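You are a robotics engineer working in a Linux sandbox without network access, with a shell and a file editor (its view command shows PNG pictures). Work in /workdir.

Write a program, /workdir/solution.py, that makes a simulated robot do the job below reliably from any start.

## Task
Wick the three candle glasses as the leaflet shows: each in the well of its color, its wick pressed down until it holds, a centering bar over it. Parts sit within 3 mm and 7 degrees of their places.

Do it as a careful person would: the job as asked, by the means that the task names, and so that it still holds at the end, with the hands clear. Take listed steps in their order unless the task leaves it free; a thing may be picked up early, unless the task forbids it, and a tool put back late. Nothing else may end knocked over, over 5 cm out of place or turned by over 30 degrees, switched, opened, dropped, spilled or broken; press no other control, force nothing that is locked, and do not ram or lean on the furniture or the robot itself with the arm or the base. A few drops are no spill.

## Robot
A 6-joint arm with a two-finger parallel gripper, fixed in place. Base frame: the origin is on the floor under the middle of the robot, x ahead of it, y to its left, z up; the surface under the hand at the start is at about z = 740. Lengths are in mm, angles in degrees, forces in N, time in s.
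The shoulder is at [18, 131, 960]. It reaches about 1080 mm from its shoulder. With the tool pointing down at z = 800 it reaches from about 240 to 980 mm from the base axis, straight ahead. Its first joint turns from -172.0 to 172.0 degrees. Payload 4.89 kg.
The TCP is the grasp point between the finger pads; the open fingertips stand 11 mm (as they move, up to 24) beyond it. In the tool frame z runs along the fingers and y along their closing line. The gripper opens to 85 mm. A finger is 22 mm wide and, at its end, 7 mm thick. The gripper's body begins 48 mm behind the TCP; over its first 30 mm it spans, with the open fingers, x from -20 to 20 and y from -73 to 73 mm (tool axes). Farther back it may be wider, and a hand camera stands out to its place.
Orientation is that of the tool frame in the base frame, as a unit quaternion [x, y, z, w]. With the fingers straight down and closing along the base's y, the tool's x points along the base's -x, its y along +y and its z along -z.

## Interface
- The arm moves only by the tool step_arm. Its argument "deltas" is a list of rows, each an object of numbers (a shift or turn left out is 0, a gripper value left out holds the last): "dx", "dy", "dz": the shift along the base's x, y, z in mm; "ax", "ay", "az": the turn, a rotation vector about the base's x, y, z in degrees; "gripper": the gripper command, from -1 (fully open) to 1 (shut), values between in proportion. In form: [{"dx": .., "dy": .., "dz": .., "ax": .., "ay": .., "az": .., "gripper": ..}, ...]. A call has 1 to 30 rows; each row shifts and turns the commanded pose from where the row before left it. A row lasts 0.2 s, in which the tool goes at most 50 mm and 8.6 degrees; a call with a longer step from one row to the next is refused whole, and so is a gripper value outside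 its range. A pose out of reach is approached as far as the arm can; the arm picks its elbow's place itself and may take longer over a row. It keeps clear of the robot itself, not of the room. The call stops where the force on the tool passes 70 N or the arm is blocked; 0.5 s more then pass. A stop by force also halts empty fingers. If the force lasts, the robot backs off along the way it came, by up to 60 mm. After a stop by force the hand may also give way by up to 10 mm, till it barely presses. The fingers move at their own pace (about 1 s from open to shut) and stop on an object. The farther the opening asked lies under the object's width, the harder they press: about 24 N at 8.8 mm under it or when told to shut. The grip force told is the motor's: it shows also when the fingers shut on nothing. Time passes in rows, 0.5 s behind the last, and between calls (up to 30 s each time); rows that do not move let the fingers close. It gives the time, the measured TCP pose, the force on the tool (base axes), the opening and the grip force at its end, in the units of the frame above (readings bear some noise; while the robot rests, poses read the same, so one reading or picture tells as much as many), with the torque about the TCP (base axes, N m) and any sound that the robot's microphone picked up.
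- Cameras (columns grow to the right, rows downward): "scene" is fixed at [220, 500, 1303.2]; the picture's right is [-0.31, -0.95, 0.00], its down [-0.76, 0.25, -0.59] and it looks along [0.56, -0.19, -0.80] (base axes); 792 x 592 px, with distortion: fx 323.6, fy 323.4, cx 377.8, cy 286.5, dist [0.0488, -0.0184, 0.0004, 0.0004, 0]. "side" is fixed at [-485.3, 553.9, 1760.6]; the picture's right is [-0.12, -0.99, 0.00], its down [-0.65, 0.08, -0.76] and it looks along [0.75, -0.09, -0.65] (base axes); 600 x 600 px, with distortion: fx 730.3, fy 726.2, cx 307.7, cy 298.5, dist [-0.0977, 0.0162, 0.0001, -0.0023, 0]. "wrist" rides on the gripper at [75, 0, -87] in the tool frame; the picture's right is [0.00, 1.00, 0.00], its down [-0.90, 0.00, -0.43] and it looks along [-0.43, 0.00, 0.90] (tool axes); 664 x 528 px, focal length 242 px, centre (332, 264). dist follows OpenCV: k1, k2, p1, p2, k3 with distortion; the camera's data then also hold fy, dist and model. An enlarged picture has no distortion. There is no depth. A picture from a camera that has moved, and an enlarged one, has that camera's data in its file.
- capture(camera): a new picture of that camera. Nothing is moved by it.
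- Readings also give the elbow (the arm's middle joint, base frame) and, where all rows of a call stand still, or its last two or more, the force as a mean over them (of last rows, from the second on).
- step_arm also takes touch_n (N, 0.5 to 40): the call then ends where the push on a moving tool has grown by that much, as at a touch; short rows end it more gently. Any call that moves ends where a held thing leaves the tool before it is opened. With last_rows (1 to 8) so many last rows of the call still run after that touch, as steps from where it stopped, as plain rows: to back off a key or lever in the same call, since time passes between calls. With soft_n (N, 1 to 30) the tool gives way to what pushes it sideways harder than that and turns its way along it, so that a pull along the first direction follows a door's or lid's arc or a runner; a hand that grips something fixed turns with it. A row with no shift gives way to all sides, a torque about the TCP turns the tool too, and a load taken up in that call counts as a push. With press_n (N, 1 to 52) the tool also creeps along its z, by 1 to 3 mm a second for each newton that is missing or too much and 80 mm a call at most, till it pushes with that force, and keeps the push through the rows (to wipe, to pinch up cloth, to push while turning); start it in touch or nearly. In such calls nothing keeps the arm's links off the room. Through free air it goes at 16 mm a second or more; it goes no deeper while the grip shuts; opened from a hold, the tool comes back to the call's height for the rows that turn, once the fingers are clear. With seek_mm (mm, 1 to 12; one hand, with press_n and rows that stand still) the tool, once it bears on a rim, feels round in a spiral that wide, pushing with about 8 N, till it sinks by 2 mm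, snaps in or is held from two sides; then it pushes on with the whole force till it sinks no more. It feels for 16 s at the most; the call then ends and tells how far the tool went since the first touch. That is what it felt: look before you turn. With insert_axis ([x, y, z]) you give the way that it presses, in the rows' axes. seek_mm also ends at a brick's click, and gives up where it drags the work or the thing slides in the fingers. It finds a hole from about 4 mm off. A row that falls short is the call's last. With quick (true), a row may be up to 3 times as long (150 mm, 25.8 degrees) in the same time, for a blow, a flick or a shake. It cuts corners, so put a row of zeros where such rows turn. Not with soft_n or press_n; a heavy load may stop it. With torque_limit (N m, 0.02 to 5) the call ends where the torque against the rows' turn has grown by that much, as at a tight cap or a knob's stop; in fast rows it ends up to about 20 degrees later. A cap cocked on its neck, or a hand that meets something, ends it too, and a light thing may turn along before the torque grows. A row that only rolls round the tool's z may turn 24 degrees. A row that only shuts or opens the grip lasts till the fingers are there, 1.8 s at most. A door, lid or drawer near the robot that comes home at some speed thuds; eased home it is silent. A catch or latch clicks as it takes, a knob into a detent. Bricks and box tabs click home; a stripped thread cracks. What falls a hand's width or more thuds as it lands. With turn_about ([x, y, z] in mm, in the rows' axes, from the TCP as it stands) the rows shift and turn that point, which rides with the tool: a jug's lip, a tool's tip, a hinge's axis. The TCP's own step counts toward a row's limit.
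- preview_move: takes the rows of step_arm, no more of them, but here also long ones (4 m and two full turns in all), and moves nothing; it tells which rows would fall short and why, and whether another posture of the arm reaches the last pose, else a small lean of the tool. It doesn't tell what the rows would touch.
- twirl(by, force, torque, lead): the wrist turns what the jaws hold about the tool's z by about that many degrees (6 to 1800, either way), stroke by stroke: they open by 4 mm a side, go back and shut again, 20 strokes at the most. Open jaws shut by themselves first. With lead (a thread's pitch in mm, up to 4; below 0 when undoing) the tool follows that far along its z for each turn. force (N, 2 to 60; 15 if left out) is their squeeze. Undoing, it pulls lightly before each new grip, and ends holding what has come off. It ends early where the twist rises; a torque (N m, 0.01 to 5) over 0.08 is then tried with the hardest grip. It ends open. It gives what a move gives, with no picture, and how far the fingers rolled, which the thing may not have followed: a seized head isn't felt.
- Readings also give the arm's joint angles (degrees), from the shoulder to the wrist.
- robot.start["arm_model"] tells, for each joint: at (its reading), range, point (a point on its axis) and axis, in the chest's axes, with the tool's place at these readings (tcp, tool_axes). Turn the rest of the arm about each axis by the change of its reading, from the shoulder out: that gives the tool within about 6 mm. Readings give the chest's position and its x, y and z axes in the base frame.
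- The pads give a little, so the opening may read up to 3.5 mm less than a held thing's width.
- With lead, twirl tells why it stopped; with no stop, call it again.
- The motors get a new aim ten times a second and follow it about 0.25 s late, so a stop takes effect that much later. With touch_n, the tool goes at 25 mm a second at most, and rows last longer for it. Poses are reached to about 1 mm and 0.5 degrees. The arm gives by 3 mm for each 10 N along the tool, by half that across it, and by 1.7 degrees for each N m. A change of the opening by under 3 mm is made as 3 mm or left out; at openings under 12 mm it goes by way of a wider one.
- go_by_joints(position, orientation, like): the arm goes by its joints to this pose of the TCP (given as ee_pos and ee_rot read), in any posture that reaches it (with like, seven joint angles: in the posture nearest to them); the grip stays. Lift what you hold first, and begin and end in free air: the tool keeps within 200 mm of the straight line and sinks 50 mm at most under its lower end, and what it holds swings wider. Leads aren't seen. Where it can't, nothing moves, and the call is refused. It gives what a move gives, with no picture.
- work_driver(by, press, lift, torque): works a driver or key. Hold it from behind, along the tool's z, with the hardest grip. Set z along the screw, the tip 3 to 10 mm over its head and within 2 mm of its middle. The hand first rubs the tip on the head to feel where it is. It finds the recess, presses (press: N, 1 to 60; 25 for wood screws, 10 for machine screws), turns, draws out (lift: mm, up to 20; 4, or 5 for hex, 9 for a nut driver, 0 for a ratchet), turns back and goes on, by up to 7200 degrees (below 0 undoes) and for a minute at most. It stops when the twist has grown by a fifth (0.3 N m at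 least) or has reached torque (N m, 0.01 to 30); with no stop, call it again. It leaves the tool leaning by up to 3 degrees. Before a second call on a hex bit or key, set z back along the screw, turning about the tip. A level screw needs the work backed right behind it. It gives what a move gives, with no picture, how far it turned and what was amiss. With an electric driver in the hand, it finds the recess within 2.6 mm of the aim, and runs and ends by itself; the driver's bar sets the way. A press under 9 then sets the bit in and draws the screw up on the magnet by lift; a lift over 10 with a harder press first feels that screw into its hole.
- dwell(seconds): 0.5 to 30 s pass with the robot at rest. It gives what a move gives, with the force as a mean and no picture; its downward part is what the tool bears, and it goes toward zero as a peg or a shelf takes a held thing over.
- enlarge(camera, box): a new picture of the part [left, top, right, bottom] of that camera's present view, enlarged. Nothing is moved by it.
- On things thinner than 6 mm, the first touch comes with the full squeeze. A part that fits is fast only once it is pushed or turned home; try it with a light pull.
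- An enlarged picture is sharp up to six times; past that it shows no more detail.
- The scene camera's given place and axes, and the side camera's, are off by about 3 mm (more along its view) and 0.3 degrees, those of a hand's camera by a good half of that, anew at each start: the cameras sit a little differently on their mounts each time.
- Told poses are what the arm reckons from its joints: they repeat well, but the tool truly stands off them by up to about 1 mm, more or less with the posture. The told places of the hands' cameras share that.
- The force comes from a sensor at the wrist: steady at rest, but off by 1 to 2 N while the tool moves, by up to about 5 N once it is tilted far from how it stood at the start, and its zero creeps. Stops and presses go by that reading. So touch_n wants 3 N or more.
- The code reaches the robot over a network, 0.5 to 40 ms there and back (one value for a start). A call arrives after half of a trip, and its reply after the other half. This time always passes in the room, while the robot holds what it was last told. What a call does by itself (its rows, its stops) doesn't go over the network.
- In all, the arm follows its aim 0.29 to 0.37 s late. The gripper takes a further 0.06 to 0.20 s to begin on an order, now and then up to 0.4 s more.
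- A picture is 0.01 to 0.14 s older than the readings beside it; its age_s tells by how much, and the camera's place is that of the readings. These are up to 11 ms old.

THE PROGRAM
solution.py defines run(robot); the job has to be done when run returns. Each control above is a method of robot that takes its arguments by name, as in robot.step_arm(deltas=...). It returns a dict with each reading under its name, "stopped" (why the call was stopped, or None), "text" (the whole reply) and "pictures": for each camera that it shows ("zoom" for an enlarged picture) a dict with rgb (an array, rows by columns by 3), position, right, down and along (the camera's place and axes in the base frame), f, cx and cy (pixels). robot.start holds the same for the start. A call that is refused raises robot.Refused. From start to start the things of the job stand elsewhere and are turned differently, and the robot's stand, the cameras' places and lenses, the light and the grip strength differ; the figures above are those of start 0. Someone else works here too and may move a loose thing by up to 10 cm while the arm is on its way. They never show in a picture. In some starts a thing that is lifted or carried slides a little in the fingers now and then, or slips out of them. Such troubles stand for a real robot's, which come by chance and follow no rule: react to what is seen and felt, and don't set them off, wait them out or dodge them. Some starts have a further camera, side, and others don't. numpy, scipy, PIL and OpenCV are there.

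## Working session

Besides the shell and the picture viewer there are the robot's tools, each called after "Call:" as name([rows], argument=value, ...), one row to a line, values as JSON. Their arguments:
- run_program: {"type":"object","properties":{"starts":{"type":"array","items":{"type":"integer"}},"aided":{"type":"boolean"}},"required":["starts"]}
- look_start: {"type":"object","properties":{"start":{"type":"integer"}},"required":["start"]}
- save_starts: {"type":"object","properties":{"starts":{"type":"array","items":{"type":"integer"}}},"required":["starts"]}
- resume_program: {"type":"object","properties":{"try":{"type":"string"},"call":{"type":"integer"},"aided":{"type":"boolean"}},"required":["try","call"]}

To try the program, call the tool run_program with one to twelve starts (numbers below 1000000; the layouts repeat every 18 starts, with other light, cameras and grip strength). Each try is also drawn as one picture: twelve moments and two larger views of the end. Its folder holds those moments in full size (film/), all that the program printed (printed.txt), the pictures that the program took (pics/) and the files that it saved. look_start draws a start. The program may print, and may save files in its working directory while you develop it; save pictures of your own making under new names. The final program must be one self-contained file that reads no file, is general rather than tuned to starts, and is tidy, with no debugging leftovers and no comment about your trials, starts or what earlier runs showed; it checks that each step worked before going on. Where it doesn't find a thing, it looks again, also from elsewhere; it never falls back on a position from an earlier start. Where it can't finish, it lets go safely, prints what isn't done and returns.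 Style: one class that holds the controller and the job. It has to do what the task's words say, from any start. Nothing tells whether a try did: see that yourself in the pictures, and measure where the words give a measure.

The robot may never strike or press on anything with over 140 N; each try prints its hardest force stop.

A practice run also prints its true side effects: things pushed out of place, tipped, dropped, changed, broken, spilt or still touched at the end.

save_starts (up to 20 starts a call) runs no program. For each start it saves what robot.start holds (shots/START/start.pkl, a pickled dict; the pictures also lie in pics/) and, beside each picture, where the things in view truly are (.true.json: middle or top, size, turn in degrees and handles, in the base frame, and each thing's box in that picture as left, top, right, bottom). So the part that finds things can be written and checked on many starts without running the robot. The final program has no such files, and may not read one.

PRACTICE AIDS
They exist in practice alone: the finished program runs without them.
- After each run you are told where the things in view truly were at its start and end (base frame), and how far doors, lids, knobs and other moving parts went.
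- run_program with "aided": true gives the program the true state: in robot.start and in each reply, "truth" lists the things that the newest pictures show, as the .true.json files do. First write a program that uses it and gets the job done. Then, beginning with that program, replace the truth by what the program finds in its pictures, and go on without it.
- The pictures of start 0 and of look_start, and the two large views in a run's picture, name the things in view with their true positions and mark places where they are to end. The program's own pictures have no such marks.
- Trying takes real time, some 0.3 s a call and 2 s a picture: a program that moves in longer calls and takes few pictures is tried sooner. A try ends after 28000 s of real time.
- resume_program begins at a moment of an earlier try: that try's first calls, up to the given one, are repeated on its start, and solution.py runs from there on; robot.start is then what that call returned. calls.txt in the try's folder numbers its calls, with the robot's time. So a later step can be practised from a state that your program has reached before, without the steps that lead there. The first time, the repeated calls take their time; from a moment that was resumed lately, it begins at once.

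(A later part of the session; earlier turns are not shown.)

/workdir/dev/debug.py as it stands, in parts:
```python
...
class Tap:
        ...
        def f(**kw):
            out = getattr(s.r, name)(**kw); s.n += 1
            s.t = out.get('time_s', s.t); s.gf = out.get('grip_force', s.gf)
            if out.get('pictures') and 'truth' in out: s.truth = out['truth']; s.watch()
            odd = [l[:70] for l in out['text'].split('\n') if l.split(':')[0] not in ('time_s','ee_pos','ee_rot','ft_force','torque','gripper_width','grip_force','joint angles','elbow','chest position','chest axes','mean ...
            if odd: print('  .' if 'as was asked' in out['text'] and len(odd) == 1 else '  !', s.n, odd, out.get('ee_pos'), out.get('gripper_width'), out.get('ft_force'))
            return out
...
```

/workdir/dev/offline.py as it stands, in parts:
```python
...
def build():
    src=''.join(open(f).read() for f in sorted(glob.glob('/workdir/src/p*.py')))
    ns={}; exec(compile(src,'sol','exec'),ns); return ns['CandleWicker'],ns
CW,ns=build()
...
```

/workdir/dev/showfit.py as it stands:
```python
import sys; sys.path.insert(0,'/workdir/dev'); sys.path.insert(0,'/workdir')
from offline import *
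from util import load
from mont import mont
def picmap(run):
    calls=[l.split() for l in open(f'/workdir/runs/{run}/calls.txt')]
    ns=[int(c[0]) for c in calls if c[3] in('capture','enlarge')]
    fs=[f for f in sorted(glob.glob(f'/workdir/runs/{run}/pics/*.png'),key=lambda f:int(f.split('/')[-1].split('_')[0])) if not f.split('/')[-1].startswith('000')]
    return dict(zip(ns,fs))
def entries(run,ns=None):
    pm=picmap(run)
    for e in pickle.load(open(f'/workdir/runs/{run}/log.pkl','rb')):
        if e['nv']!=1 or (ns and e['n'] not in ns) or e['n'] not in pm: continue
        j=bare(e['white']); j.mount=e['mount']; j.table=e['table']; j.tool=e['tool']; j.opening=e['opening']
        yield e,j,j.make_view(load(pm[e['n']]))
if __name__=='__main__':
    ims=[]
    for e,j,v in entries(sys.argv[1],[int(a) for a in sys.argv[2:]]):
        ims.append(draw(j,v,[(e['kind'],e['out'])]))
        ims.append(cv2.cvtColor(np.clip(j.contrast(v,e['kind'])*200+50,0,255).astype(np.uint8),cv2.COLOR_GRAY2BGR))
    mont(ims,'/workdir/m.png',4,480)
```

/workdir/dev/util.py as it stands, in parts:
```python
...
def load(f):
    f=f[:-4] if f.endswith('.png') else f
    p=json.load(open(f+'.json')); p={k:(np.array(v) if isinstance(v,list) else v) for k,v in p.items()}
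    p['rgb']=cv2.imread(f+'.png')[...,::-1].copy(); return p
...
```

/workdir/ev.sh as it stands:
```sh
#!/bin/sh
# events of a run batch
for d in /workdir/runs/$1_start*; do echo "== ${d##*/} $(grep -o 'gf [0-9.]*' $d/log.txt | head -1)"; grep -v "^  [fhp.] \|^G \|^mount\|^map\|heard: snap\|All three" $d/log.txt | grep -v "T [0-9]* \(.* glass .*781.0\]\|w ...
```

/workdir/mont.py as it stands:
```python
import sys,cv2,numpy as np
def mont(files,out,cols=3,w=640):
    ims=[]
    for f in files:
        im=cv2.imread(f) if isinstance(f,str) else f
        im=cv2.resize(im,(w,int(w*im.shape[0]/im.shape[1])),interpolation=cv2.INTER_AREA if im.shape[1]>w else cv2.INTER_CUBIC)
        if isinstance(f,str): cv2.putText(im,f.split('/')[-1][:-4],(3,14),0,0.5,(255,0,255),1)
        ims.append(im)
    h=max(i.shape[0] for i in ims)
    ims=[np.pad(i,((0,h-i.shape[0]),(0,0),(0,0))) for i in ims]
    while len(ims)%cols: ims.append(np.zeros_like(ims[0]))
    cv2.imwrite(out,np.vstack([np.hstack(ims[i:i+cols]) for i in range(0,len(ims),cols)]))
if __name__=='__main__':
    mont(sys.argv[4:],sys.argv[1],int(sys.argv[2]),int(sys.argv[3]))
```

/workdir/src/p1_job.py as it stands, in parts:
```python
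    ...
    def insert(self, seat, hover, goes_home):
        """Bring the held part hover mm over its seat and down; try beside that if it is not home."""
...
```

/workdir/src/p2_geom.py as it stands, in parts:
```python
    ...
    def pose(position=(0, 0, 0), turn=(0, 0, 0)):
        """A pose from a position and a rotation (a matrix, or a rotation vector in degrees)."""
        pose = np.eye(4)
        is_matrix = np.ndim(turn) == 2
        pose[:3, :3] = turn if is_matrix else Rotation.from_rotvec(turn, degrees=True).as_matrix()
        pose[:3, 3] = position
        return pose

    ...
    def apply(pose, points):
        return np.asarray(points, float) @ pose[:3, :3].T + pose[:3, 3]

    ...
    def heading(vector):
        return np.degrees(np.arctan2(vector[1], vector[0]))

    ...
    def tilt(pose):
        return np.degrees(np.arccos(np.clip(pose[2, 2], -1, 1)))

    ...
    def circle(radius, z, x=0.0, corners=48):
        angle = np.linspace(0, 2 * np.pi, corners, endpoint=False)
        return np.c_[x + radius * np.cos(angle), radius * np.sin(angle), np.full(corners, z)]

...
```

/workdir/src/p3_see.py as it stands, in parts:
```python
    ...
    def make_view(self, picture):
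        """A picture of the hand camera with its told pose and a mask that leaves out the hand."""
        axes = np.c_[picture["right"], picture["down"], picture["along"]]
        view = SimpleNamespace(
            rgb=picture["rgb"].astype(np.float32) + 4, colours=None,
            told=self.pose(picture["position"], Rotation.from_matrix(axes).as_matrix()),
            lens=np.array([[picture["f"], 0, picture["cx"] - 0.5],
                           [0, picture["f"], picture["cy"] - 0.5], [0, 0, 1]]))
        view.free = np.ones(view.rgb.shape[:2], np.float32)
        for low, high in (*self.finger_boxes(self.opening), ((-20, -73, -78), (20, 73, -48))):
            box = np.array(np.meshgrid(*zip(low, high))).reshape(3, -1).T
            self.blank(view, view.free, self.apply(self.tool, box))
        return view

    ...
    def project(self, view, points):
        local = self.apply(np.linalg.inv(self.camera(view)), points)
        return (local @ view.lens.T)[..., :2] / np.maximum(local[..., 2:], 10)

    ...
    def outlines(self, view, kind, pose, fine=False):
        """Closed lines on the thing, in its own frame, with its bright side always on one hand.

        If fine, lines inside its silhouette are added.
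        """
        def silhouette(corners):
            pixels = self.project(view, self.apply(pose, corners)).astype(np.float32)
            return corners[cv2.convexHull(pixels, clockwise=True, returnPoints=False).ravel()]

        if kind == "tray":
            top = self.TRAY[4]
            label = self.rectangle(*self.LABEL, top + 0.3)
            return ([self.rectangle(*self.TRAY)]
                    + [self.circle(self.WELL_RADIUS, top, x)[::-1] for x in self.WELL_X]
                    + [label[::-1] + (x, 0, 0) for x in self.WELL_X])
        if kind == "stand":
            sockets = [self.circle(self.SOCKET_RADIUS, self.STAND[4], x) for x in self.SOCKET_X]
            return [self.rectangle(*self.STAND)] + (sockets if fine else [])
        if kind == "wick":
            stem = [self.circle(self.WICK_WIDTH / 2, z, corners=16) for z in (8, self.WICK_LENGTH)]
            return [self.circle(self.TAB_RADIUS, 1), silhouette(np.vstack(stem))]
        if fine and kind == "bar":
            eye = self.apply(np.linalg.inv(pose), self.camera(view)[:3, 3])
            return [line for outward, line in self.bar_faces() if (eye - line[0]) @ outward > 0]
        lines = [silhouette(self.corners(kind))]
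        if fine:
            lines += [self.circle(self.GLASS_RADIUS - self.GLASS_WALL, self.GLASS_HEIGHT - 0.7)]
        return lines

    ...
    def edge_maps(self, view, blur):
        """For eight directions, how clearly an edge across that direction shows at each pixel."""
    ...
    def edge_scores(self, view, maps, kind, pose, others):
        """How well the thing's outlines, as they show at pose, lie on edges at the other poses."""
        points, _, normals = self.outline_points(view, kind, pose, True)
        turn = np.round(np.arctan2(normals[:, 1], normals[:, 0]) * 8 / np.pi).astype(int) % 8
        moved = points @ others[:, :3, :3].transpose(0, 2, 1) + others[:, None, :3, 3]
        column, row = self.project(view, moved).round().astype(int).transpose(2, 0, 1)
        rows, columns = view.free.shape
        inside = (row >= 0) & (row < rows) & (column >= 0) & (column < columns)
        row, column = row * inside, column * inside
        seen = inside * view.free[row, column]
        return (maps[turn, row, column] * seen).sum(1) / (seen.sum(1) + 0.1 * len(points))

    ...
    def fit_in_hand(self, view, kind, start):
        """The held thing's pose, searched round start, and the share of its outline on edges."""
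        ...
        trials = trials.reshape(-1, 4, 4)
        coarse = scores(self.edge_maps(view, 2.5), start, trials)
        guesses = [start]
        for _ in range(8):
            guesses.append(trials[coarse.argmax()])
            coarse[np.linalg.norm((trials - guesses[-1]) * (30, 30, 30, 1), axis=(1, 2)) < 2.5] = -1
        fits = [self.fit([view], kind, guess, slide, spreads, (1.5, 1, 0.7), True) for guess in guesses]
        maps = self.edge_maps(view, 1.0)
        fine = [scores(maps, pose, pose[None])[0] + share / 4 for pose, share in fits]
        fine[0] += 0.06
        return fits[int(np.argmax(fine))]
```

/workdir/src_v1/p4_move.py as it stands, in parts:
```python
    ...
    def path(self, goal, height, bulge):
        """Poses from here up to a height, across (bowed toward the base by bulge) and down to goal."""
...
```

```bash
cd /workdir && ./ev.sh 016 200 40
```

```text
== 016_start11 gf 22.1
  SLID 91 green t 165 q 0.73 at [482. 671. 774.] moved [-0.  -0.2 -5. ] 0.5 deg est-true [0.9 0.2 0.4] tilt 1 yaw 60.0 w 53.0 gf 22.0
  SLID 191 wick t 329 q 0.89 at [470. 690. 820.] moved [ 0.9  0.2 -2.9] 0.7 deg est-true [ 1.9  1.8 -2.7] tilt 1 yaw -19.0 w 2.7 gf 16.6
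== 016_start12 gf 22.0
  SLID 35 yellow t 74 q 0.93 at [420. 689. 764.] moved [ 0.4  0.1 -5.2] 0.0 deg est-true [ 0.2 -0.6 -1.1] tilt 0 yaw -63.0 w 53.1 gf 22.0
  SLID 74 green t 131 q 0.89 at [339. 437. 739.] moved [ -0.4  -0.3 -31.4] 0.4 deg est-true [ 0.5 -0.5 -1.2] tilt 0 yaw 157.0 w 53.1 gf 21.6
  ! 307 ['stopped in row 3: the held thing left the tool; the commanded pose is '] [643.2, 440.9, 798.8] 0.0 [0.5, 0.0, 0.6]
yellow bar: it slipped out of the fingers
    T 312 centering bar [643.0, 433.0, 749.0] tilt 90 yaw -177.0
yellow bar: it has to be set down straight and taken anew
    T 370 centering bar [605.0, -11.0, 749.0] tilt 90 yaw 165.0
yellow bar: it has to be set down straight and taken anew
    T 408 centering bar [601.0, -33.0, 749.0] tilt 90 yaw 75.0
yellow bar: it has to be set down straight and taken anew
yellow bar: it has to be set down straight and taken anew
yellow bar: it has to be set down straight and taken anew
yellow bar: it has to be set down straight and taken anew
yellow bar: it has to be set down straight and taken anew
yellow bar: it has to be set down straight and taken anew
yellow bar: it has to be set down straight and taken anew
Stopped: the yellow bar could not be put in place.
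Not done: yellow bar, green bar, blue bar.
== 016_start13 gf 37.5
  SLID 144 blue t 244 q 0.96 at [625. 339. 780.] moved [ 2.7  0.9 10.3] 7.2 deg est-true [-1.3 -0.4  8.8] tilt 1 yaw 123.0 w 54.3 gf 37.8
  SLID 146 blue t 248 q 0.82 at [623. 340. 766.] moved [ 0.9  0.5 -3.3] 0.8 deg est-true [1.  0.1 6.6] tilt 7 yaw 133.0 w 54.3 gf 37.7
  SLID 168 blue t 274 q 0.78 at [619. 339. 761.] moved [-2.9 -1.  -8.4] 8.0 deg est-true [ 1.5  1.6 -2.6] tilt 10 yaw 132.0 w 54.3 gf 38.0
  SLID 170 blue t 277 q 0.75 at [620. 337. 770.] moved [-3.  -0.8  0.7] 2.0 deg est-true [ 0.   0.3 -1.7] tilt 2 yaw 118.0 w 54.3 gf 37.6
  SLID 180 blue t 290 q 0.96 at [627. 339. 780.] moved [ 3.3  0.8 10.6] 8.0 deg est-true [-1.1  0.2  9.2] tilt 0 yaw 118.0 w 54.3 gf 38.8
  SLID 197 blue t 312 q 0.75 at [622. 342. 765.] moved [ 0.6  0.7 -3.7] 1.1 deg est-true [1.7 1.3 5.4] tilt 8 yaw 133.0 w 54.3 gf 38.2
  SLID 225 blue t 346 q 0.91 at [620. 337. 771.] moved [-2.  -1.1  1.2] 5.7 deg est-true [1.3 0.6 8.4] tilt 16 yaw 127.0 w 54.3 gf 37.4
blue glass: it does not go home
    T 271 blue glass [221.0, 440.0, 773.0] tilt 0 yaw 164.0
  ! 274 ['out of reach, approached as far as the arm can: row 12 (row 12: the ar'] [199.3, 405.7, 998.5] 85.2 [-0.9, -1.4, 0.1]
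blue glass: the arm was stopped on its way
  ! 280 ['out of reach, approached as far as the arm can: row 11 (row 11: the ar'] [197.4, 405.9, 998.5] 85.2 [-1.4, -1.0, -0.1]
blue glass: the arm was stopped on its way
  ! 286 ['out of reach, approached as far as the arm can: row 11 (row 11: the ar'] [197.8, 405.8, 999.0] 85.2 [-0.6, -1.1, -0.1]
blue glass: the arm was stopped on its way
  ! 292 ['out of reach, approached as far as the arm can: row 11 (row 11: the ar'] [198.4, 406.8, 999.0] 85.2 [-0.8, -1.2, 0.2]
blue glass: the arm was stopped on its way
  ! 298 ['out of reach, approached as far as the arm can: row 11 (row 11: the ar'] [197.6, 405.6, 998.7] 85.2 [-0.6, -1.6, 0.0]
blue glass: the arm was stopped on its way
  ! 304 ['out of reach, approached as far as the arm can: row 12 (row 12: the ar'] [199.2, 406.4, 998.5] 85.2 [-0.5, -1.3, 0.0]
blue glass: the arm was stopped on its way
  ! 310 ['out of reach, approached as far as the arm can: row 11 (row 11: the ar'] [198.3, 405.7, 998.8] 85.2 [-0.7, -1.3, 0.1]
blue glass: the arm was stopped on its way
  ! 316 ['out of reach, approached as far as the arm can: row 11 (row 11: the ar'] [197.1, 405.8, 998.8] 85.2 [-0.2, -1.2, 0.1]
blue glass: the arm was stopped on its way
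  ! 322 ['out of reach, approached as far as the arm can: row 12 (row 12: the ar'] [198.0, 406.1, 998.6] 85.2 [-0.2, -1.7, 0.2]
blue glass: the arm was stopped on its way
Stopped: the blue glass could not be put in place.
Not done: blue glass, yellow wick, green wick, blue wick, yellow bar, green bar, blue bar.
== 016_start8 gf 34.2
```

```bash
cd /workdir && awk '/^G .* blue/{f=1} f' runs/016_start13/log.txt | cut -c1-190 | head -90
```

```text
G 108 t 184.7 blue [405.4 601.6 739.1] lean 0 roll -3 open 74
  f 110 blue 3 q 1.00 [405.4 601.7 739.1] moved [ 0.1 -0.1  0. ] est-true [-0.6 -0.3 -0.9] tilt 0 yaw 171.0
  h 118 blue t 199 q 0.91 at [405. 603. 768.] moved [ 0.2  0.6 -0.7] 0.1 deg est-true [-0.4  0.6 -1.9] tilt 0 yaw 171.0 w 54.3 gf 37.8
  h 120 blue t 203 q 0.91 at [438. 598. 769.] moved [ 0.2 -0.1  0.1] 0.1 deg est-true [-0.7  0.2 -1.9] tilt 0 yaw 168.0 w 54.3 gf 37.4
  h 122 blue t 206 q 0.77 at [471. 593. 769.] moved [-0.   0.2 -0.3] 0.1 deg est-true [-0.3  0.8 -2.1] tilt 0 yaw 164.0 w 54.3 gf 38.0
  h 124 blue t 210 q 0.73 at [501. 586. 769.] moved [-0.  -0.2  0.2] 0.0 deg est-true [ 0.3  0.3 -1.8] tilt 0 yaw 161.0 w 54.3 gf 37.9
  h 126 blue t 213 q 0.79 at [530. 578. 769.] moved [ 0.3  0.3 -0.1] 0.0 deg est-true [ 0.4  0.  -1.2] tilt 0 yaw 157.0 w 54.3 gf 37.9
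  h 128 blue t 216 q 0.85 at [555. 567. 769.] moved [-0.1 -0.5  0.2] 0.0 deg est-true [-0.1  0.6 -1.8] tilt 0 yaw 154.0 w 54.3 gf 38.6
  h 130 blue t 220 q 0.91 at [585. 544. 770.] moved [0.  0.4 0.3] 0.0 deg est-true [-0.4  0.2 -1.5] tilt 0 yaw 149.0 w 54.3 gf 38.2
  h 132 blue t 224 q 0.85 at [606. 515. 770.] moved [ 0.1 -0.5 -0. ] 0.0 deg est-true [ 0.3  0.6 -1.3] tilt 0 yaw 143.0 w 54.3 gf 37.7
  h 134 blue t 228 q 0.78 at [619. 479. 769.] moved [-0.5  0.1 -0.4] 0.2 deg est-true [ 0.2 -0.5 -1.7] tilt 0 yaw 139.0 w 54.3 gf 38.0
  h 136 blue t 231 q 0.71 at [624. 451. 769.] moved [ 0.5 -0.2 -0. ] 0.0 deg est-true [-0.  -0.5 -1.8] tilt 0 yaw 135.0 w 54.3 gf 37.7
  h 138 blue t 234 q 0.83 at [626. 420. 769.] moved [0.3 0.1 0. ] 0.1 deg est-true [ 0.6  0.1 -1.1] tilt 0 yaw 132.0 w 54.3 gf 38.0
  h 140 blue t 238 q 0.86 at [625. 388. 769.] moved [-0.1 -0.2  0.3] 0.0 deg est-true [-0.  -0.1 -1.6] tilt 0 yaw 128.0 w 54.3 gf 38.5
  h 142 blue t 241 q 0.80 at [624. 355. 770.] moved [-0.4 -0.2  0.7] 0.2 deg est-true [-0.6 -0.8 -0.8] tilt 1 yaw 124.0 w 54.3 gf 38.4
  SLID 144 blue t 244 q 0.96 at [625. 339. 780.] moved [ 2.7  0.9 10.3] 7.2 deg est-true [-1.3 -0.4  8.8] tilt 1 yaw 123.0 w 54.3 gf 37.8
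  SLID 146 blue t 248 q 0.82 at [623. 340. 766.] moved [ 0.9  0.5 -3.3] 0.8 deg est-true [1.  0.1 6.6] tilt 7 yaw 133.0 w 54.3 gf 37.7
  h 148 blue t 250 q 0.88 at [621. 339. 771.] moved [-0.4 -0.8  2. ] 0.5 deg est-true [ 0.1 -0.7  8.3] tilt 6 yaw 128.0 w 54.3 gf 37.6
  . 151 ['stopped in row 3: the force on the tool changed by as much as was aske'] [623.1, 340.6, 805.4] 54.3 [1.5, -0.5, -0.4]
  p 154 off [ 1.5  0.1 24.9] F [0.5 1.6 9.3] calls 4 []
  h 156 blue t 259 q 0.91 at [623. 340. 769.] moved [ 0.   0.8 -0.5] 0.1 deg est-true [ 0.6 -0.1  8.1] tilt 7 yaw 128.0 w 54.3 gf 37.8
  h 158 blue t 262 q 0.78 at [621. 340. 768.] moved [-0.2 -0.  -1.6] 0.8 deg est-true [0.3 0.6 5.6] tilt 7 yaw 132.0 w 54.3 gf 37.9
  . 162 ['stopped in row 3: the force on the tool changed by as much as was aske'] [621.6, 339.2, 807.1] 54.3 [-0.2, -0.5, 0.0]
  p 166 off [ 1.6  0.7 23.3] F [ 2.7  1.5 10.7] calls 5 []
  SLID 168 blue t 274 q 0.78 at [619. 339. 761.] moved [-2.9 -1.  -8.4] 8.0 deg est-true [ 1.5  1.6 -2.6] tilt 10 yaw 132.0 w 54.3 gf 38.0
  SLID 170 blue t 277 q 0.75 at [620. 337. 770.] moved [-3.  -0.8  0.7] 2.0 deg est-true [ 0.   0.3 -1.7] tilt 2 yaw 118.0 w 54.3 gf 37.6
  h 172 blue t 280 q 0.73 at [623. 338. 770.] moved [-0.5 -0.3  0.2] 0.0 deg est-true [ 0.5 -0.6 -1.3] tilt 0 yaw 118.0 w 54.3 gf 38.0
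  . 175 ['stopped in row 9: the force on the tool changed by as much as was aske'] [620.5, 338.4, 806.9] 54.3 [0.0, 0.2, -0.3]
  p 178 off [-0.7  0.7 16. ] F [-2.9  1.6  8.6] calls 4 []
  SLID 180 blue t 290 q 0.96 at [627. 339. 780.] moved [ 3.3  0.8 10.6] 8.0 deg est-true [-1.1  0.2  9.2] tilt 0 yaw 118.0 w 54.3 gf 38.8
  h 182 blue t 294 q 0.76 at [621. 340. 768.] moved [ 0.2  0.2 -1.4] 0.4 deg est-true [0.9 0.6 7.8] tilt 8 yaw 132.0 w 54.3 gf 37.7
  . 187 ['stopped in row 3: the force on the tool changed by as much as was aske'] [620.0, 340.9, 807.9] 54.3 [1.9, -1.6, -0.6]
  p 193 off [ 2.8 -0.6 24. ] F [ 3.1 -0.7  8.4] calls 7 []
  h 195 blue t 309 q 0.81 at [620. 341. 770.] moved [-0.3 -0.3  1.5] 0.1 deg est-true [-0.2  0.   8.2] tilt 8 yaw 132.0 w 54.3 gf 37.8
  SLID 197 blue t 312 q 0.75 at [622. 342. 765.] moved [ 0.6  0.7 -3.7] 1.1 deg est-true [1.7 1.3 5.4] tilt 8 yaw 133.0 w 54.3 gf 38.2
  h 199 blue t 315 q 0.90 at [622. 341. 769.] moved [ 0.1 -0.2  0.6] 0.2 deg est-true [1.2 0.9 5.3] tilt 7 yaw 128.0 w 54.3 gf 38.3
  . 204 ['stopped in row 4: the force on the tool changed by as much as was aske'] [621.8, 340.7, 805.8] 54.3 [0.1, -1.0, -0.8]
  p 207 off [ 1.5 -0.4 22.3] F [ 0.  -0.7  9.3] calls 4 []
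  h 209 blue t 327 q 0.89 at [624. 341. 770.] moved [-0.3 -0.3  1.3] 0.3 deg est-true [0.8 0.9 6.7] tilt 8 yaw 128.0 w 54.3 gf 38.0
  h 211 blue t 330 q 0.88 at [620. 339. 769.] moved [-0.8  0.4  0.4] 0.1 deg est-true [0.5 0.5 7.8] tilt 7 yaw 128.0 w 54.3 gf 38.0
  . 216 ['stopped in row 2: the force on the tool changed by as much as was aske'] [619.8, 337.8, 807.6] 54.3 [0.6, 1.4, 0.4]
  p 223 off [ 3.7  2.5 23.2] F [4.2 2.7 8. ] calls 8 []
  SLID 225 blue t 346 q 0.91 at [620. 337. 771.] moved [-2.  -1.1  1.2] 5.7 deg est-true [1.3 0.6 8.4] tilt 16 yaw 127.0 w 54.3 gf 37.4
blue glass: it does not go home
  . 226 ['stopped in row 6: the force on the tool changed by as much as was aske'] [592.5, 331.9, 812.2] 54.3 [-0.1, -1.1, 0.1]
  . 227 ['stopped in row 2: the force on the tool changed by as much as was aske'] [592.1, 331.9, 812.0] 54.3 [-1.1, -0.9, 1.8]
  . 228 ['stopped in row 2: the force on the tool changed by as much as was aske'] [592.0, 331.8, 812.0] 54.3 [-0.6, -0.9, 0.4]
  . 229 ['stopped in row 2: the force on the tool changed by as much as was aske'] [591.6, 331.6, 811.7] 54.3 [-1.1, -1.2, 1.6]
  . 230 ['stopped in row 2: the force on the tool changed by as much as was aske'] [591.5, 331.6, 811.7] 54.3 [-0.6, -0.9, 0.3]
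  . 231 ['stopped in row 2: the force on the tool changed by as much as was aske'] [588.7, 331.1, 811.7] 54.3 [-1.3, -1.2, 1.2]
  . 232 ['stopped in row 2: the force on the tool changed by as much as was aske'] [588.5, 331.0, 811.7] 54.3 [-0.9, -0.9, 0.6]
  . 233 ['stopped in row 2: the force on the tool changed by as much as was aske'] [587.1, 330.7, 811.5] 54.3 [0.0, -0.7, 0.1]
  . 234 ['stopped in row 2: the force on the tool changed by as much as was aske'] [587.2, 330.9, 811.7] 54.3 [-1.0, -0.9, 0.4]
  . 235 ['stopped in row 2: the force on the tool changed by as much as was aske'] [586.7, 330.9, 811.5] 54.3 [-1.1, -1.3, 1.7]
  . 236 ['stopped in row 2: the force on the tool changed by as much as was aske'] [586.6, 330.9, 811.5] 54.3 [-0.6, -0.9, 0.6]
  . 237 ['stopped in row 2: the force on the tool changed by as much as was aske'] [586.1, 330.9, 811.1] 54.3 [-0.6, -0.5, 0.8]
  . 238 ['stopped in row 2: the force on the tool changed by as much as was aske'] [586.2, 330.9, 811.0] 54.3 [-1.7, -0.9, 3.6]
  . 239 ['stopped in row 2: the force on the tool changed by as much as was aske'] [586.1, 330.9, 811.0] 54.3 [-0.5, -0.6, 0.5]
  . 240 ['stopped in row 2: the force on the tool changed by as much as was aske'] [581.1, 330.0, 811.1] 54.3 [-1.1, -0.3, 1.2]
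  . 241 ['stopped in row 2: the force on the tool changed by as much as was aske'] [581.3, 330.1, 810.8] 54.3 [-0.5, -0.9, -0.5]
  . 242 ['stopped in row 3: the force on the tool changed by as much as was aske'] [571.6, 329.0, 810.9] 54.3 [-1.5, -0.6, 0.5]
  . 243 ['stopped in row 4: the force on the tool changed by as much as was aske'] [559.4, 327.3, 810.7] 54.3 [-0.6, -0.9, 0.4]
  . 261 ['stopped in row 5: the force on the tool changed by as much as was aske'] [221.5, 440.7, 789.3] 54.3 [-0.9, -0.8, 0.7]
  p 262 off [ 0.3 -0.1 11.7] F [-0.9 -0.4  4. ] calls 3 []
  . 263 ['stopped in row 2: the force on the tool changed by as much as was aske'] [221.5, 440.7, 789.2] 54.3 [-1.1, -0.9, 0.6]
  p 265 off [-0.1 -0.1 14.9] F [-0.9 -1.2  5.2] calls 3 []
    T 271 blue glass [221.0, 440.0, 773.0] tilt 0 yaw 164.0
  ! 274 ['out of reach, approached as far as the arm can: row 12 (row 12: the ar'] [199.3, 405.7, 998.5] 85.2 [-0.9, -1.4, 0.1]
blue glass: the arm was stopped on its way
  ! 280 ['out of reach, approached as far as the arm can: row 11 (row 11: the ar'] [197.4, 405.9, 998.5] 85.2 [-1.4, -1.0, -0.1]
blue glass: the arm was stopped on its way
  ! 286 ['out of reach, approached as far as the arm can: row 11 (row 11: the ar'] [197.8, 405.8, 999.0] 85.2 [-0.6, -1.1, -0.1]
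blue glass: the arm was stopped on its way
  ! 292 ['out of reach, approached as far as the arm can: row 11 (row 11: the ar'] [198.4, 406.8, 999.0] 85.2 [-0.8, -1.2, 0.2]
blue glass: the arm was stopped on its way
  ! 298 ['out of reach, approached as far as the arm can: row 11 (row 11: the ar'] [197.6, 405.6, 998.7] 85.2 [-0.6, -1.6, 0.0]
blue glass: the arm was stopped on its way
  ! 304 ['out of reach, approached as far as the arm can: row 12 (row 12: the ar'] [199.2, 406.4, 998.5] 85.2 [-0.5, -1.3, 0.0]
blue glass: the arm was stopped on its way
  ! 310 ['out of reach, approached as far as the arm can: row 11 (row 11: the ar'] [198.3, 405.7, 998.8] 85.2 [-0.7, -1.3, 0.1]
blue glass: the arm was stopped on its way
  ! 316 ['out of reach, approached as far as the arm can: row 11 (row 11: the ar'] [197.1, 405.8, 998.8] 85.2 [-0.2, -1.2, 0.1]
blue glass: the arm was stopped on its way
  ! 322 ['out of reach, approached as far as the arm can: row 12 (row 12: the ar'] [198.0, 406.1, 998.6] 85.2 [-0.2, -1.7, 0.2]
blue glass: the arm was stopped on its way
Stopped: the blue glass could not be put in place.
Not done: blue glass, yellow wick, green wick, blue wick, yellow bar, green bar, blue bar.
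```

View /workdir/runs/016_start13/film.png

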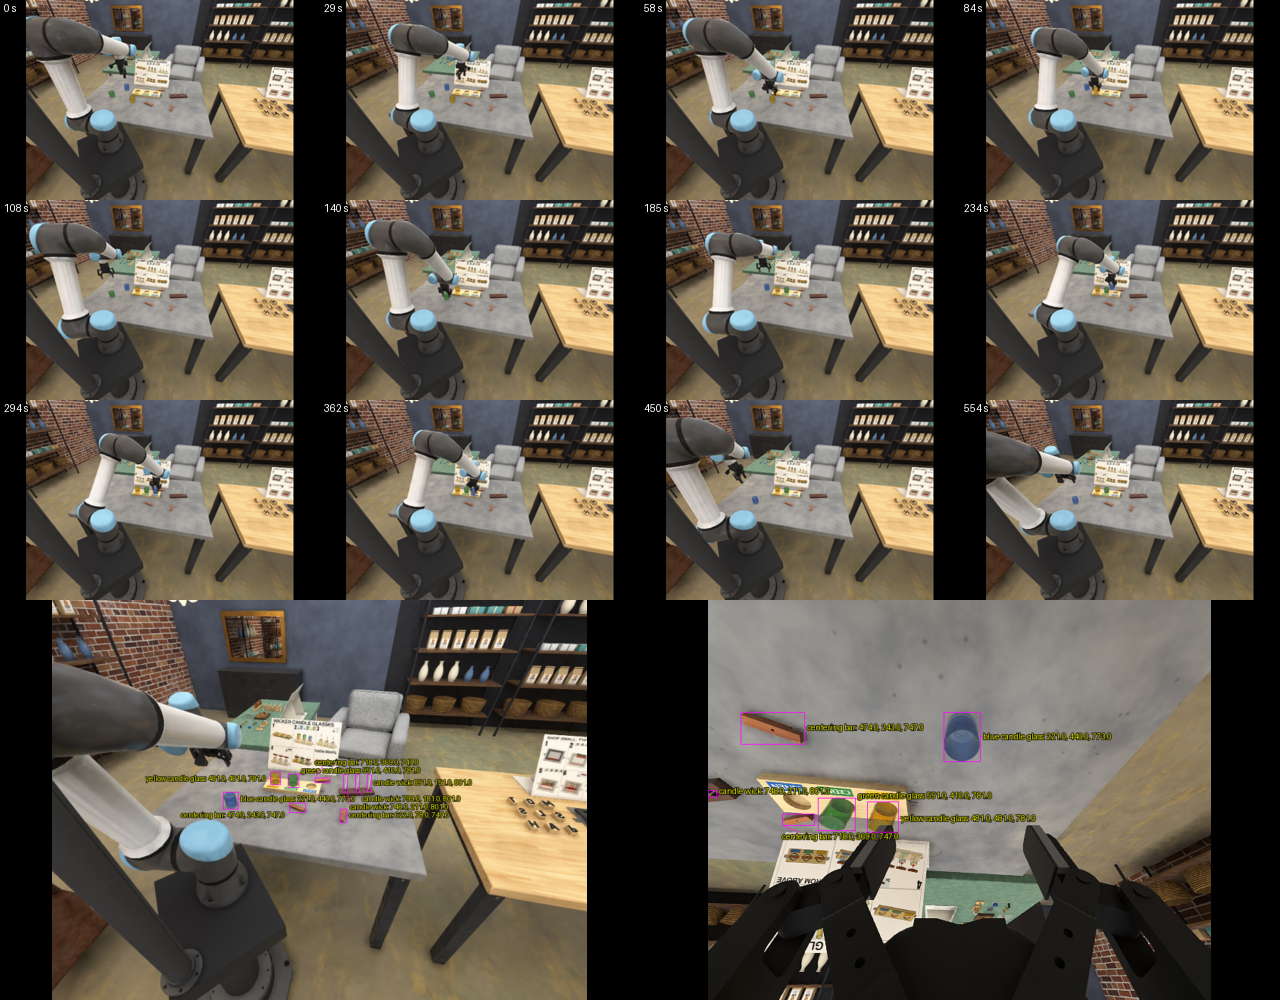

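```bash
cd /workdir && cat > dev/showhand.py <<'E'
import sys; sys.path.insert(0,'/workdir/dev')
from showfit import *
ims=[]
for a in sys.argv[1:]:
    run,ns=a.split(':')
    for e,j,v in entries(run,[int(x) for x in ns.split(',')]):
        im=np.clip(v.rgb-4,0,255).astype(np.uint8)[...,::-1].copy(); raw=im.copy()
        for P,c in ((e['start'],(0,255,0)),(e['out'],(0,0,255))):
            for l in j.outlines(v,e['kind'],P,True): cv2.polylines(im,[(j.project(v,j.apply(P,l))*16).round().astype(np.int32)],True,c,1,cv2.LINE_AA,4)
        w=e['kind']=='wick'
        ims+= [raw[:, 182:482],im[:,182:482]] if w else [raw,im]
mont(ims,'/workdir/m.png',8 if w else 4,220 if w else 440)
E
rm -f m.png; python3 dev/showhand.py 016_start13:142,144,146,180; grep -n "out of reach" -m2 runs/016_start13/calls.txt | cut -c1-400; sed -n 270,276p runs/016_start13/calls.txt | cut -c1-300
```

```text
270 429.0 s step_arm
271 429.0 s capture
272 435.9 s step_arm
273 436.0 s enlarge
274 439.1 s step_arm
275 440.1 s step_arm
276 442.9 s step_arm
```

View /workdir/m.png

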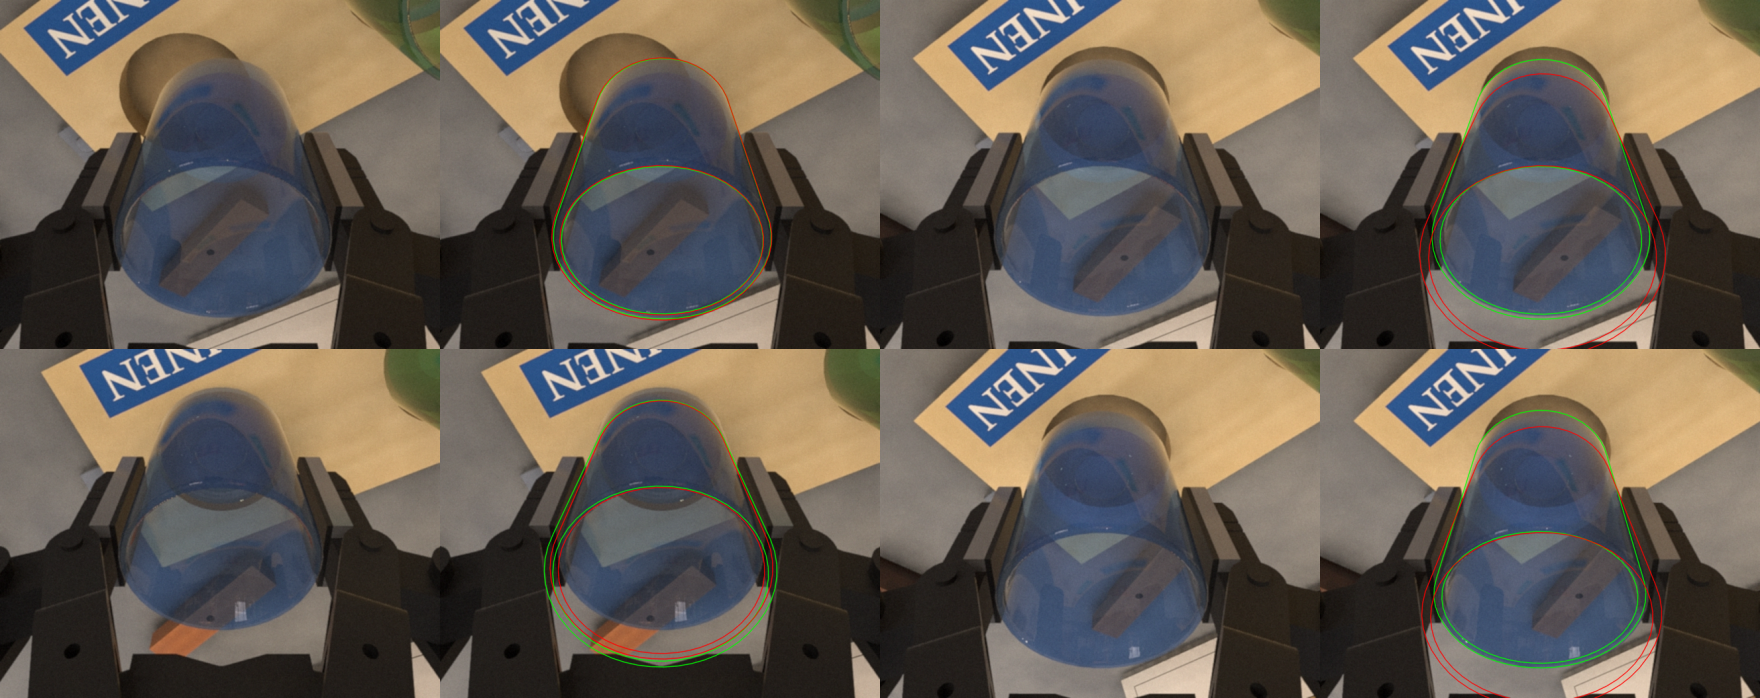

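```bash
cd /workdir && cat > dev/t_hold.py <<'E'
import sys,os; os.environ['OMP_NUM_THREADS']='1'; os.environ['OPENBLAS_NUM_THREADS']='1'
sys.path.insert(0,'/workdir/dev')
from showfit import *
from collections import defaultdict
from multiprocessing import Pool
cv2.setNumThreads(1)
what=sys.argv[1]; every=int(sys.argv[2]); pat=sys.argv[3] if len(sys.argv)>3 else '01[346]_*'
H={'wick':55.5,'bar':7}.get(what,33)
def one(run):
    R=[]
    L=[e for e in pickle.load(open(f'/workdir/runs/{run}/log.pkl','rb')) if e['dof']==-1 and (e['kind']==what or what=='glass' and e['kind'] in CW.HUES)]
    last=[e['n'] for e,f in zip(L,L[1:]+[None]) if f is None or f['n']-e['n']>8]
    ns=[e['n'] for i,e in enumerate(L) if i%every==0 or e['n'] in last]
    if not ns: return R
    for e,j,v in entries(run,ns):
        if e['dof']!=-1: continue
        k=e['kind']
        T=[t for t in e['truth'] if t['name']=={'wick':'candle wick','bar':'centering bar'}.get(k,k+' candle glass')]
        if not T: continue
        t=min(T,key=lambda t:np.linalg.norm(j.apply(e['start'],(0,0,H))-t['centre']))
        if t['tilt']>(0 if k=='wick' else 1) or np.linalg.norm(j.apply(e['start'],(0,0,H))-t['centre'])>8: continue
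        true=j.pose(np.array(t['centre'])-(0,0,H+0.7),(0,0,j.heading(e['start'][:,0])))
        loc=np.linalg.inv(j.tool)@true; loc[1,3]-=j.apply(loc,(0,0,H))[1]; true=j.tool@loc
        for dz,sw in ((0,0),(-4,0),(6,0),(12,0),(30,0),(0,7),(8,-7)):
            if k=='bar' and dz>6: continue
            P=j.pose((0,0,dz))@j.tool@j.pose(turn=(0,sw,0))@np.linalg.inv(j.tool)@true
            Q,q=j.fit_in_hand(v,k,P); R.append(((dz,sw),run,e['n'],(q,np.linalg.norm((Q-true)[:2,3]),abs((Q-true)[2,3]),j.tilt(Q))))
    return R
runs=sorted(os.path.basename(d) for d in glob.glob('/workdir/runs/'+pat) if os.path.exists(d+'/log.pkl'))
with Pool(2) as p: R=sum(p.map(one,runs,1),[])
D=defaultdict(list)
for k,run,n,x in R: D[k].append((run,n,x))
for k in D:
    a=np.array([x for *_,x in D[k]]); bad=[(r[:3]+r[9:],n) for r,n,x in D[k] if x[1]>3 or x[2]>4 or x[3]>3 or x[0]<.45]
    print(k,len(a),'qmin %.2f'%a[:,0].min(),'med',np.median(a,0),'max',a.max(0)[1:],'bad',len(bad),bad[:5])
E
time python3 dev/t_hold.py glass 8
```

```text
(0, 0) 97 qmin 0.60 med [0.85 0.62 0.52 0.17] max [1.67 2.53 2.15] bad 0 []
(-4, 0) 97 qmin 0.61 med [0.82 0.62 0.63 0.19] max [2.22 2.87 6.78] bad 3 [('0139', 38), ('01611', 67), ('0168', 45)]
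(6, 0) 97 qmin 0.61 med [0.9  0.89 0.64 0.48] max [ 9.25 13.27 11.26] bad 30 [('0131', 64), ('01310', 36), ('0132', 94), ('0134', 89), ('0138', 84)]
(12, 0) 97 qmin 0.68 med [0.91 1.14 1.36 1.02] max [ 8.33 15.71 11.11] bad 46 [('0131', 64), ('01310', 36), ('0132', 35), ('0132', 94), ('0134', 62)]
(30, 0) 97 qmin 0.62 med [0.9  1.05 1.49 0.51] max [ 7.8  30.24 11.47] bad 43 [('0131', 64), ('0132', 35), ('0132', 94), ('0134', 89), ('0138', 84)]
(0, 7) 97 qmin 0.54 med [0.83 0.62 0.57 0.23] max [ 8.3 10.2  8.8] bad 14 [('01310', 34), ('0132', 35), ('01410', 32), ('01410', 85), ('01413', 95)]
(8, -7) 97 qmin 0.61 med [ 0.9   2.54 10.77  7.15] max [ 8.15 14.83 10.82] bad 66 [('0131', 36), ('0131', 64), ('0131', 88), ('01310', 36), ('0132', 33)]
real	3m37.682s
user	6m8.492s
sys	0m55.003s
```

```bash
cd /workdir && cat > dev/t_g1.py <<'E'
import sys; sys.path.insert(0,'/workdir/dev')
from showfit import *
ims=[]
for a in sys.argv[1:]:
    run,ns=a.split(':')
    for e,j,v in entries(run,[int(x) for x in ns.split(',')]):
        im=np.clip(v.rgb-4,0,255).astype(np.uint8)[...,::-1].copy()
        P=e['start']
        im[v.free==0]=im[v.free==0]//2+np.array([60,0,60],np.uint8)
        for l,c in ((j.circle(24.9,6),(0,255,0)),(j.circle(27,65),(0,0,255)),(j.circle(26,0.5),(255,255,0))):
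            for p in j.project(v,j.apply(P,l)): cv2.circle(im,tuple(p.round().astype(int).tolist()),2,c,-1)
        m=j.edge_maps(v,1.0).max(0)
        ims+=[im,cv2.cvtColor(np.clip(m*400,0,255).astype(np.uint8),cv2.COLOR_GRAY2BGR)]
mont(ims,'/workdir/m.png',4,480)
E
rm -f m.png; python3 dev/t_g1.py 016_start13:144,122 013_start1:36,64
```

```text
(no output)
```

View /workdir/m.png

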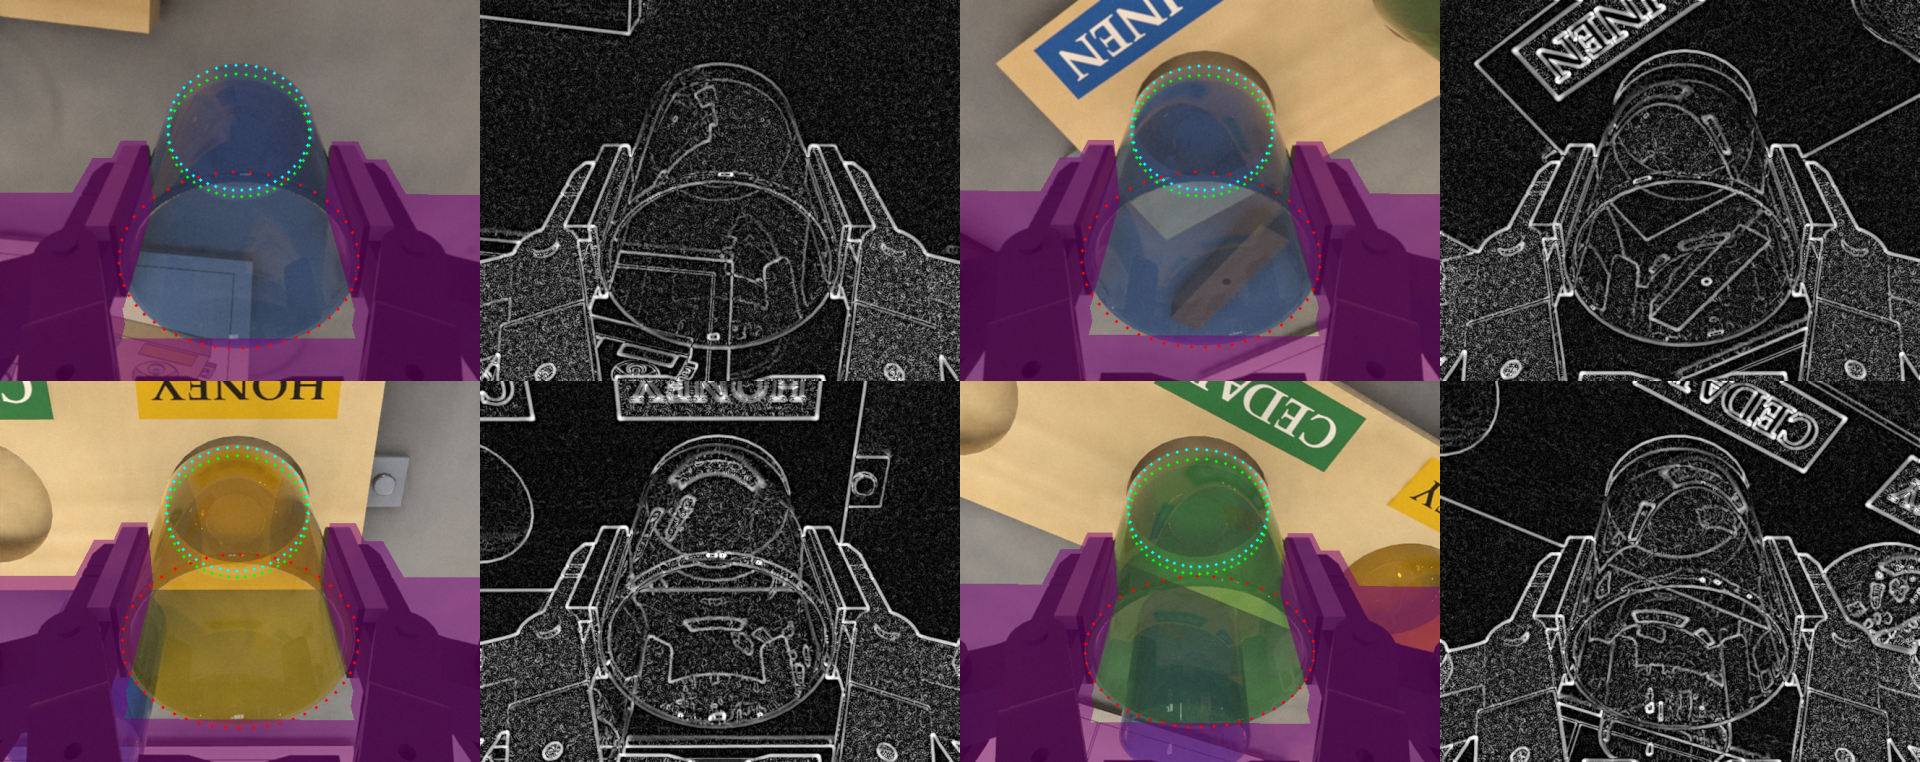

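```bash
cd /workdir && cp -r src src_v3 && python3 - <<'E'
import re
p='src/p3_see.py'; s=open(p).read()
s=s.replace("((-20, -73, -78), (20, 73, -48))","((-20, -73, -78), (20, 73, -53))")
s=s.replace("return (maps[turn, row, column] * seen).sum(1) / (seen.sum(1) + 0.1 * len(points))","return (maps[turn, row, column] * seen).sum(1) / (OPT['a']*seen.sum(1) + OPT['b'] * len(points))")
s=s.replace("""            lines += [self.circle(self.GLASS_RADIUS - self.GLASS_WALL, self.GLASS_HEIGHT - 0.7)]""","""            lines += [self.circle(self.GLASS_RADIUS - self.GLASS_WALL, self.GLASS_HEIGHT - 0.7)]
            if OPT['floor']: lines += [self.circle(self.GLASS_RADIUS - self.GLASS_WALL, self.GLASS_FLOOR)]""")
s=s.replace("""        if kind == "wick":
            spreads, (sink""","""        if OPT['nomask'] and kind != 'wick': view.free[:]=1
        if kind == "wick":
            spreads, (sink""")
s=s.replace("+ share / 4 for pose","+ share * OPT['share'] for pose")
open(p,'w').write(s)
s=open('dev/offline.py').read()
s=s.replace("ns={}; exec","ns={'OPT':{**dict(a=1,b=.1,floor=0,nomask=0,share=.25),**eval('dict(%s)'%__import__('os').environ.get('OPT',''))}}; exec")
open('dev/offline.py','w').write(s)
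s=open('dev/t_hold.py').read()
s=s.replace("for dz,sw in ((0,0),(-4,0),(6,0),(12,0),(30,0),(0,7),(8,-7)):","for dz,sw in eval(os.environ.get('P','(0,0),(6,0),(12,0),(8,-7)')):")
open('dev/t_hold.py','w').write(s)
E
for o in "" "a=0,b=.6" "a=0,b=.6,share=0" "a=0,b=.8,nomask=1" "a=0,b=.8,nomask=1,floor=1"; do echo "OPT $o"; OPT=$o python3 dev/t_hold.py glass 40 '01[36]_*' | cut -c1-150; done
```

```text
OPT 
(0, 0) 37 qmin 0.63 med [0.82 0.57 0.59 0.17] max [1.65 1.64 1.28] bad 0 []
(6, 0) 37 qmin 0.61 med [0.79 0.56 0.59 0.2 ] max [8.11 1.84 5.71] bad 3 [('0132', 35), ('01611', 42), ('01611', 95)]
(12, 0) 37 qmin 0.61 med [0.81 0.57 0.63 0.19] max [ 4.73 12.49  7.62] bad 2 [('0132', 35), ('0138', 84)]
(8, -7) 37 qmin 0.65 med [0.8  0.75 1.   0.6 ] max [ 4.33 12.56  7.91] bad 13 [('0131', 88), ('0132', 33), ('0132', 35), ('0132', 63), ('0132', 94)]
OPT a=0,b=.6
(0, 0) 37 qmin 0.67 med [0.82 0.55 0.59 0.17] max [1.65 2.21 4.05] bad 1 [('01613', 96)]
(6, 0) 37 qmin 0.52 med [0.79 0.56 0.6  0.2 ] max [ 8.11 17.12  9.65] bad 6 [('0131', 88), ('0132', 35), ('0139', 38), ('01611', 42), ('01611', 95)]
(12, 0) 37 qmin 0.51 med [0.8  0.59 0.62 0.19] max [ 1.59 17.16  8.68] bad 3 [('0132', 35), ('0139', 38), ('0168', 45)]
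(8, -7) 37 qmin 0.66 med [0.79 0.59 0.67 0.23] max [ 4.33 11.    7.25] bad 5 [('0132', 35), ('0132', 94), ('0139', 38), ('0168', 37), ('0168', 45)]
OPT a=0,b=.6,share=0
(0, 0) 37 qmin 0.63 med [0.82 0.56 0.59 0.17] max [1.65 1.64 1.36] bad 0 []
(6, 0) 37 qmin 0.47 med [0.78 0.59 0.64 0.24] max [ 3.02 17.32  9.65] bad 10 [('0131', 88), ('01310', 36), ('0132', 35), ('0134', 38), ('0139', 38)]
(12, 0) 37 qmin 0.51 med [0.78 0.73 0.64 0.23] max [ 2.36 17.16  8.68] bad 8 [('0132', 35), ('0134', 38), ('0139', 38), ('01611', 42), ('01612', 47)]
(8, -7) 37 qmin 0.47 med [0.78 0.75 0.67 0.26] max [ 2.87 17.34  8.73] bad 10 [('0131', 64), ('0132', 35), ('0134', 38), ('0139', 38), ('01611', 42)]
OPT a=0,b=.8,nomask=1
(0, 0) 37 qmin 0.75 med [0.86 0.58 0.58 0.15] max [1.66 1.77 1.34] bad 0 []
(6, 0) 37 qmin 0.63 med [0.87 0.58 0.58 0.16] max [6.65 3.2  2.42] bad 1 [('0132', 35)]
(12, 0) 37 qmin 0.51 med [0.87 0.58 0.63 0.13] max [ 2.62 12.75  2.19] bad 2 [('0131', 88), ('0132', 35)]
(8, -7) 37 qmin 0.61 med [0.85 0.58 0.64 0.16] max [6.58 3.24 6.91] bad 3 [('0131', 36), ('0132', 35), ('01612', 47)]
OPT a=0,b=.8,nomask=1,floor=1
(0, 0) 37 qmin 0.61 med [0.71 0.76 0.53 0.25] max [2.94 2.28 1.54] bad 0 []
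(6, 0) 37 qmin 0.60 med [0.69 1.06 0.73 0.46] max [5.31 3.03 1.69] bad 2 [('0131', 36), ('0132', 35)]
(12, 0) 37 qmin 0.46 med [0.69 1.38 0.66 0.46] max [ 3.06 12.93  1.58] bad 3 [('0131', 36), ('0132', 35), ('0139', 38)]
(8, -7) 37 qmin 0.60 med [0.68 1.38 0.59 1.05] max [4.59 3.11 1.58] bad 3 [('0131', 36), ('0132', 35), ('0139', 38)]
```

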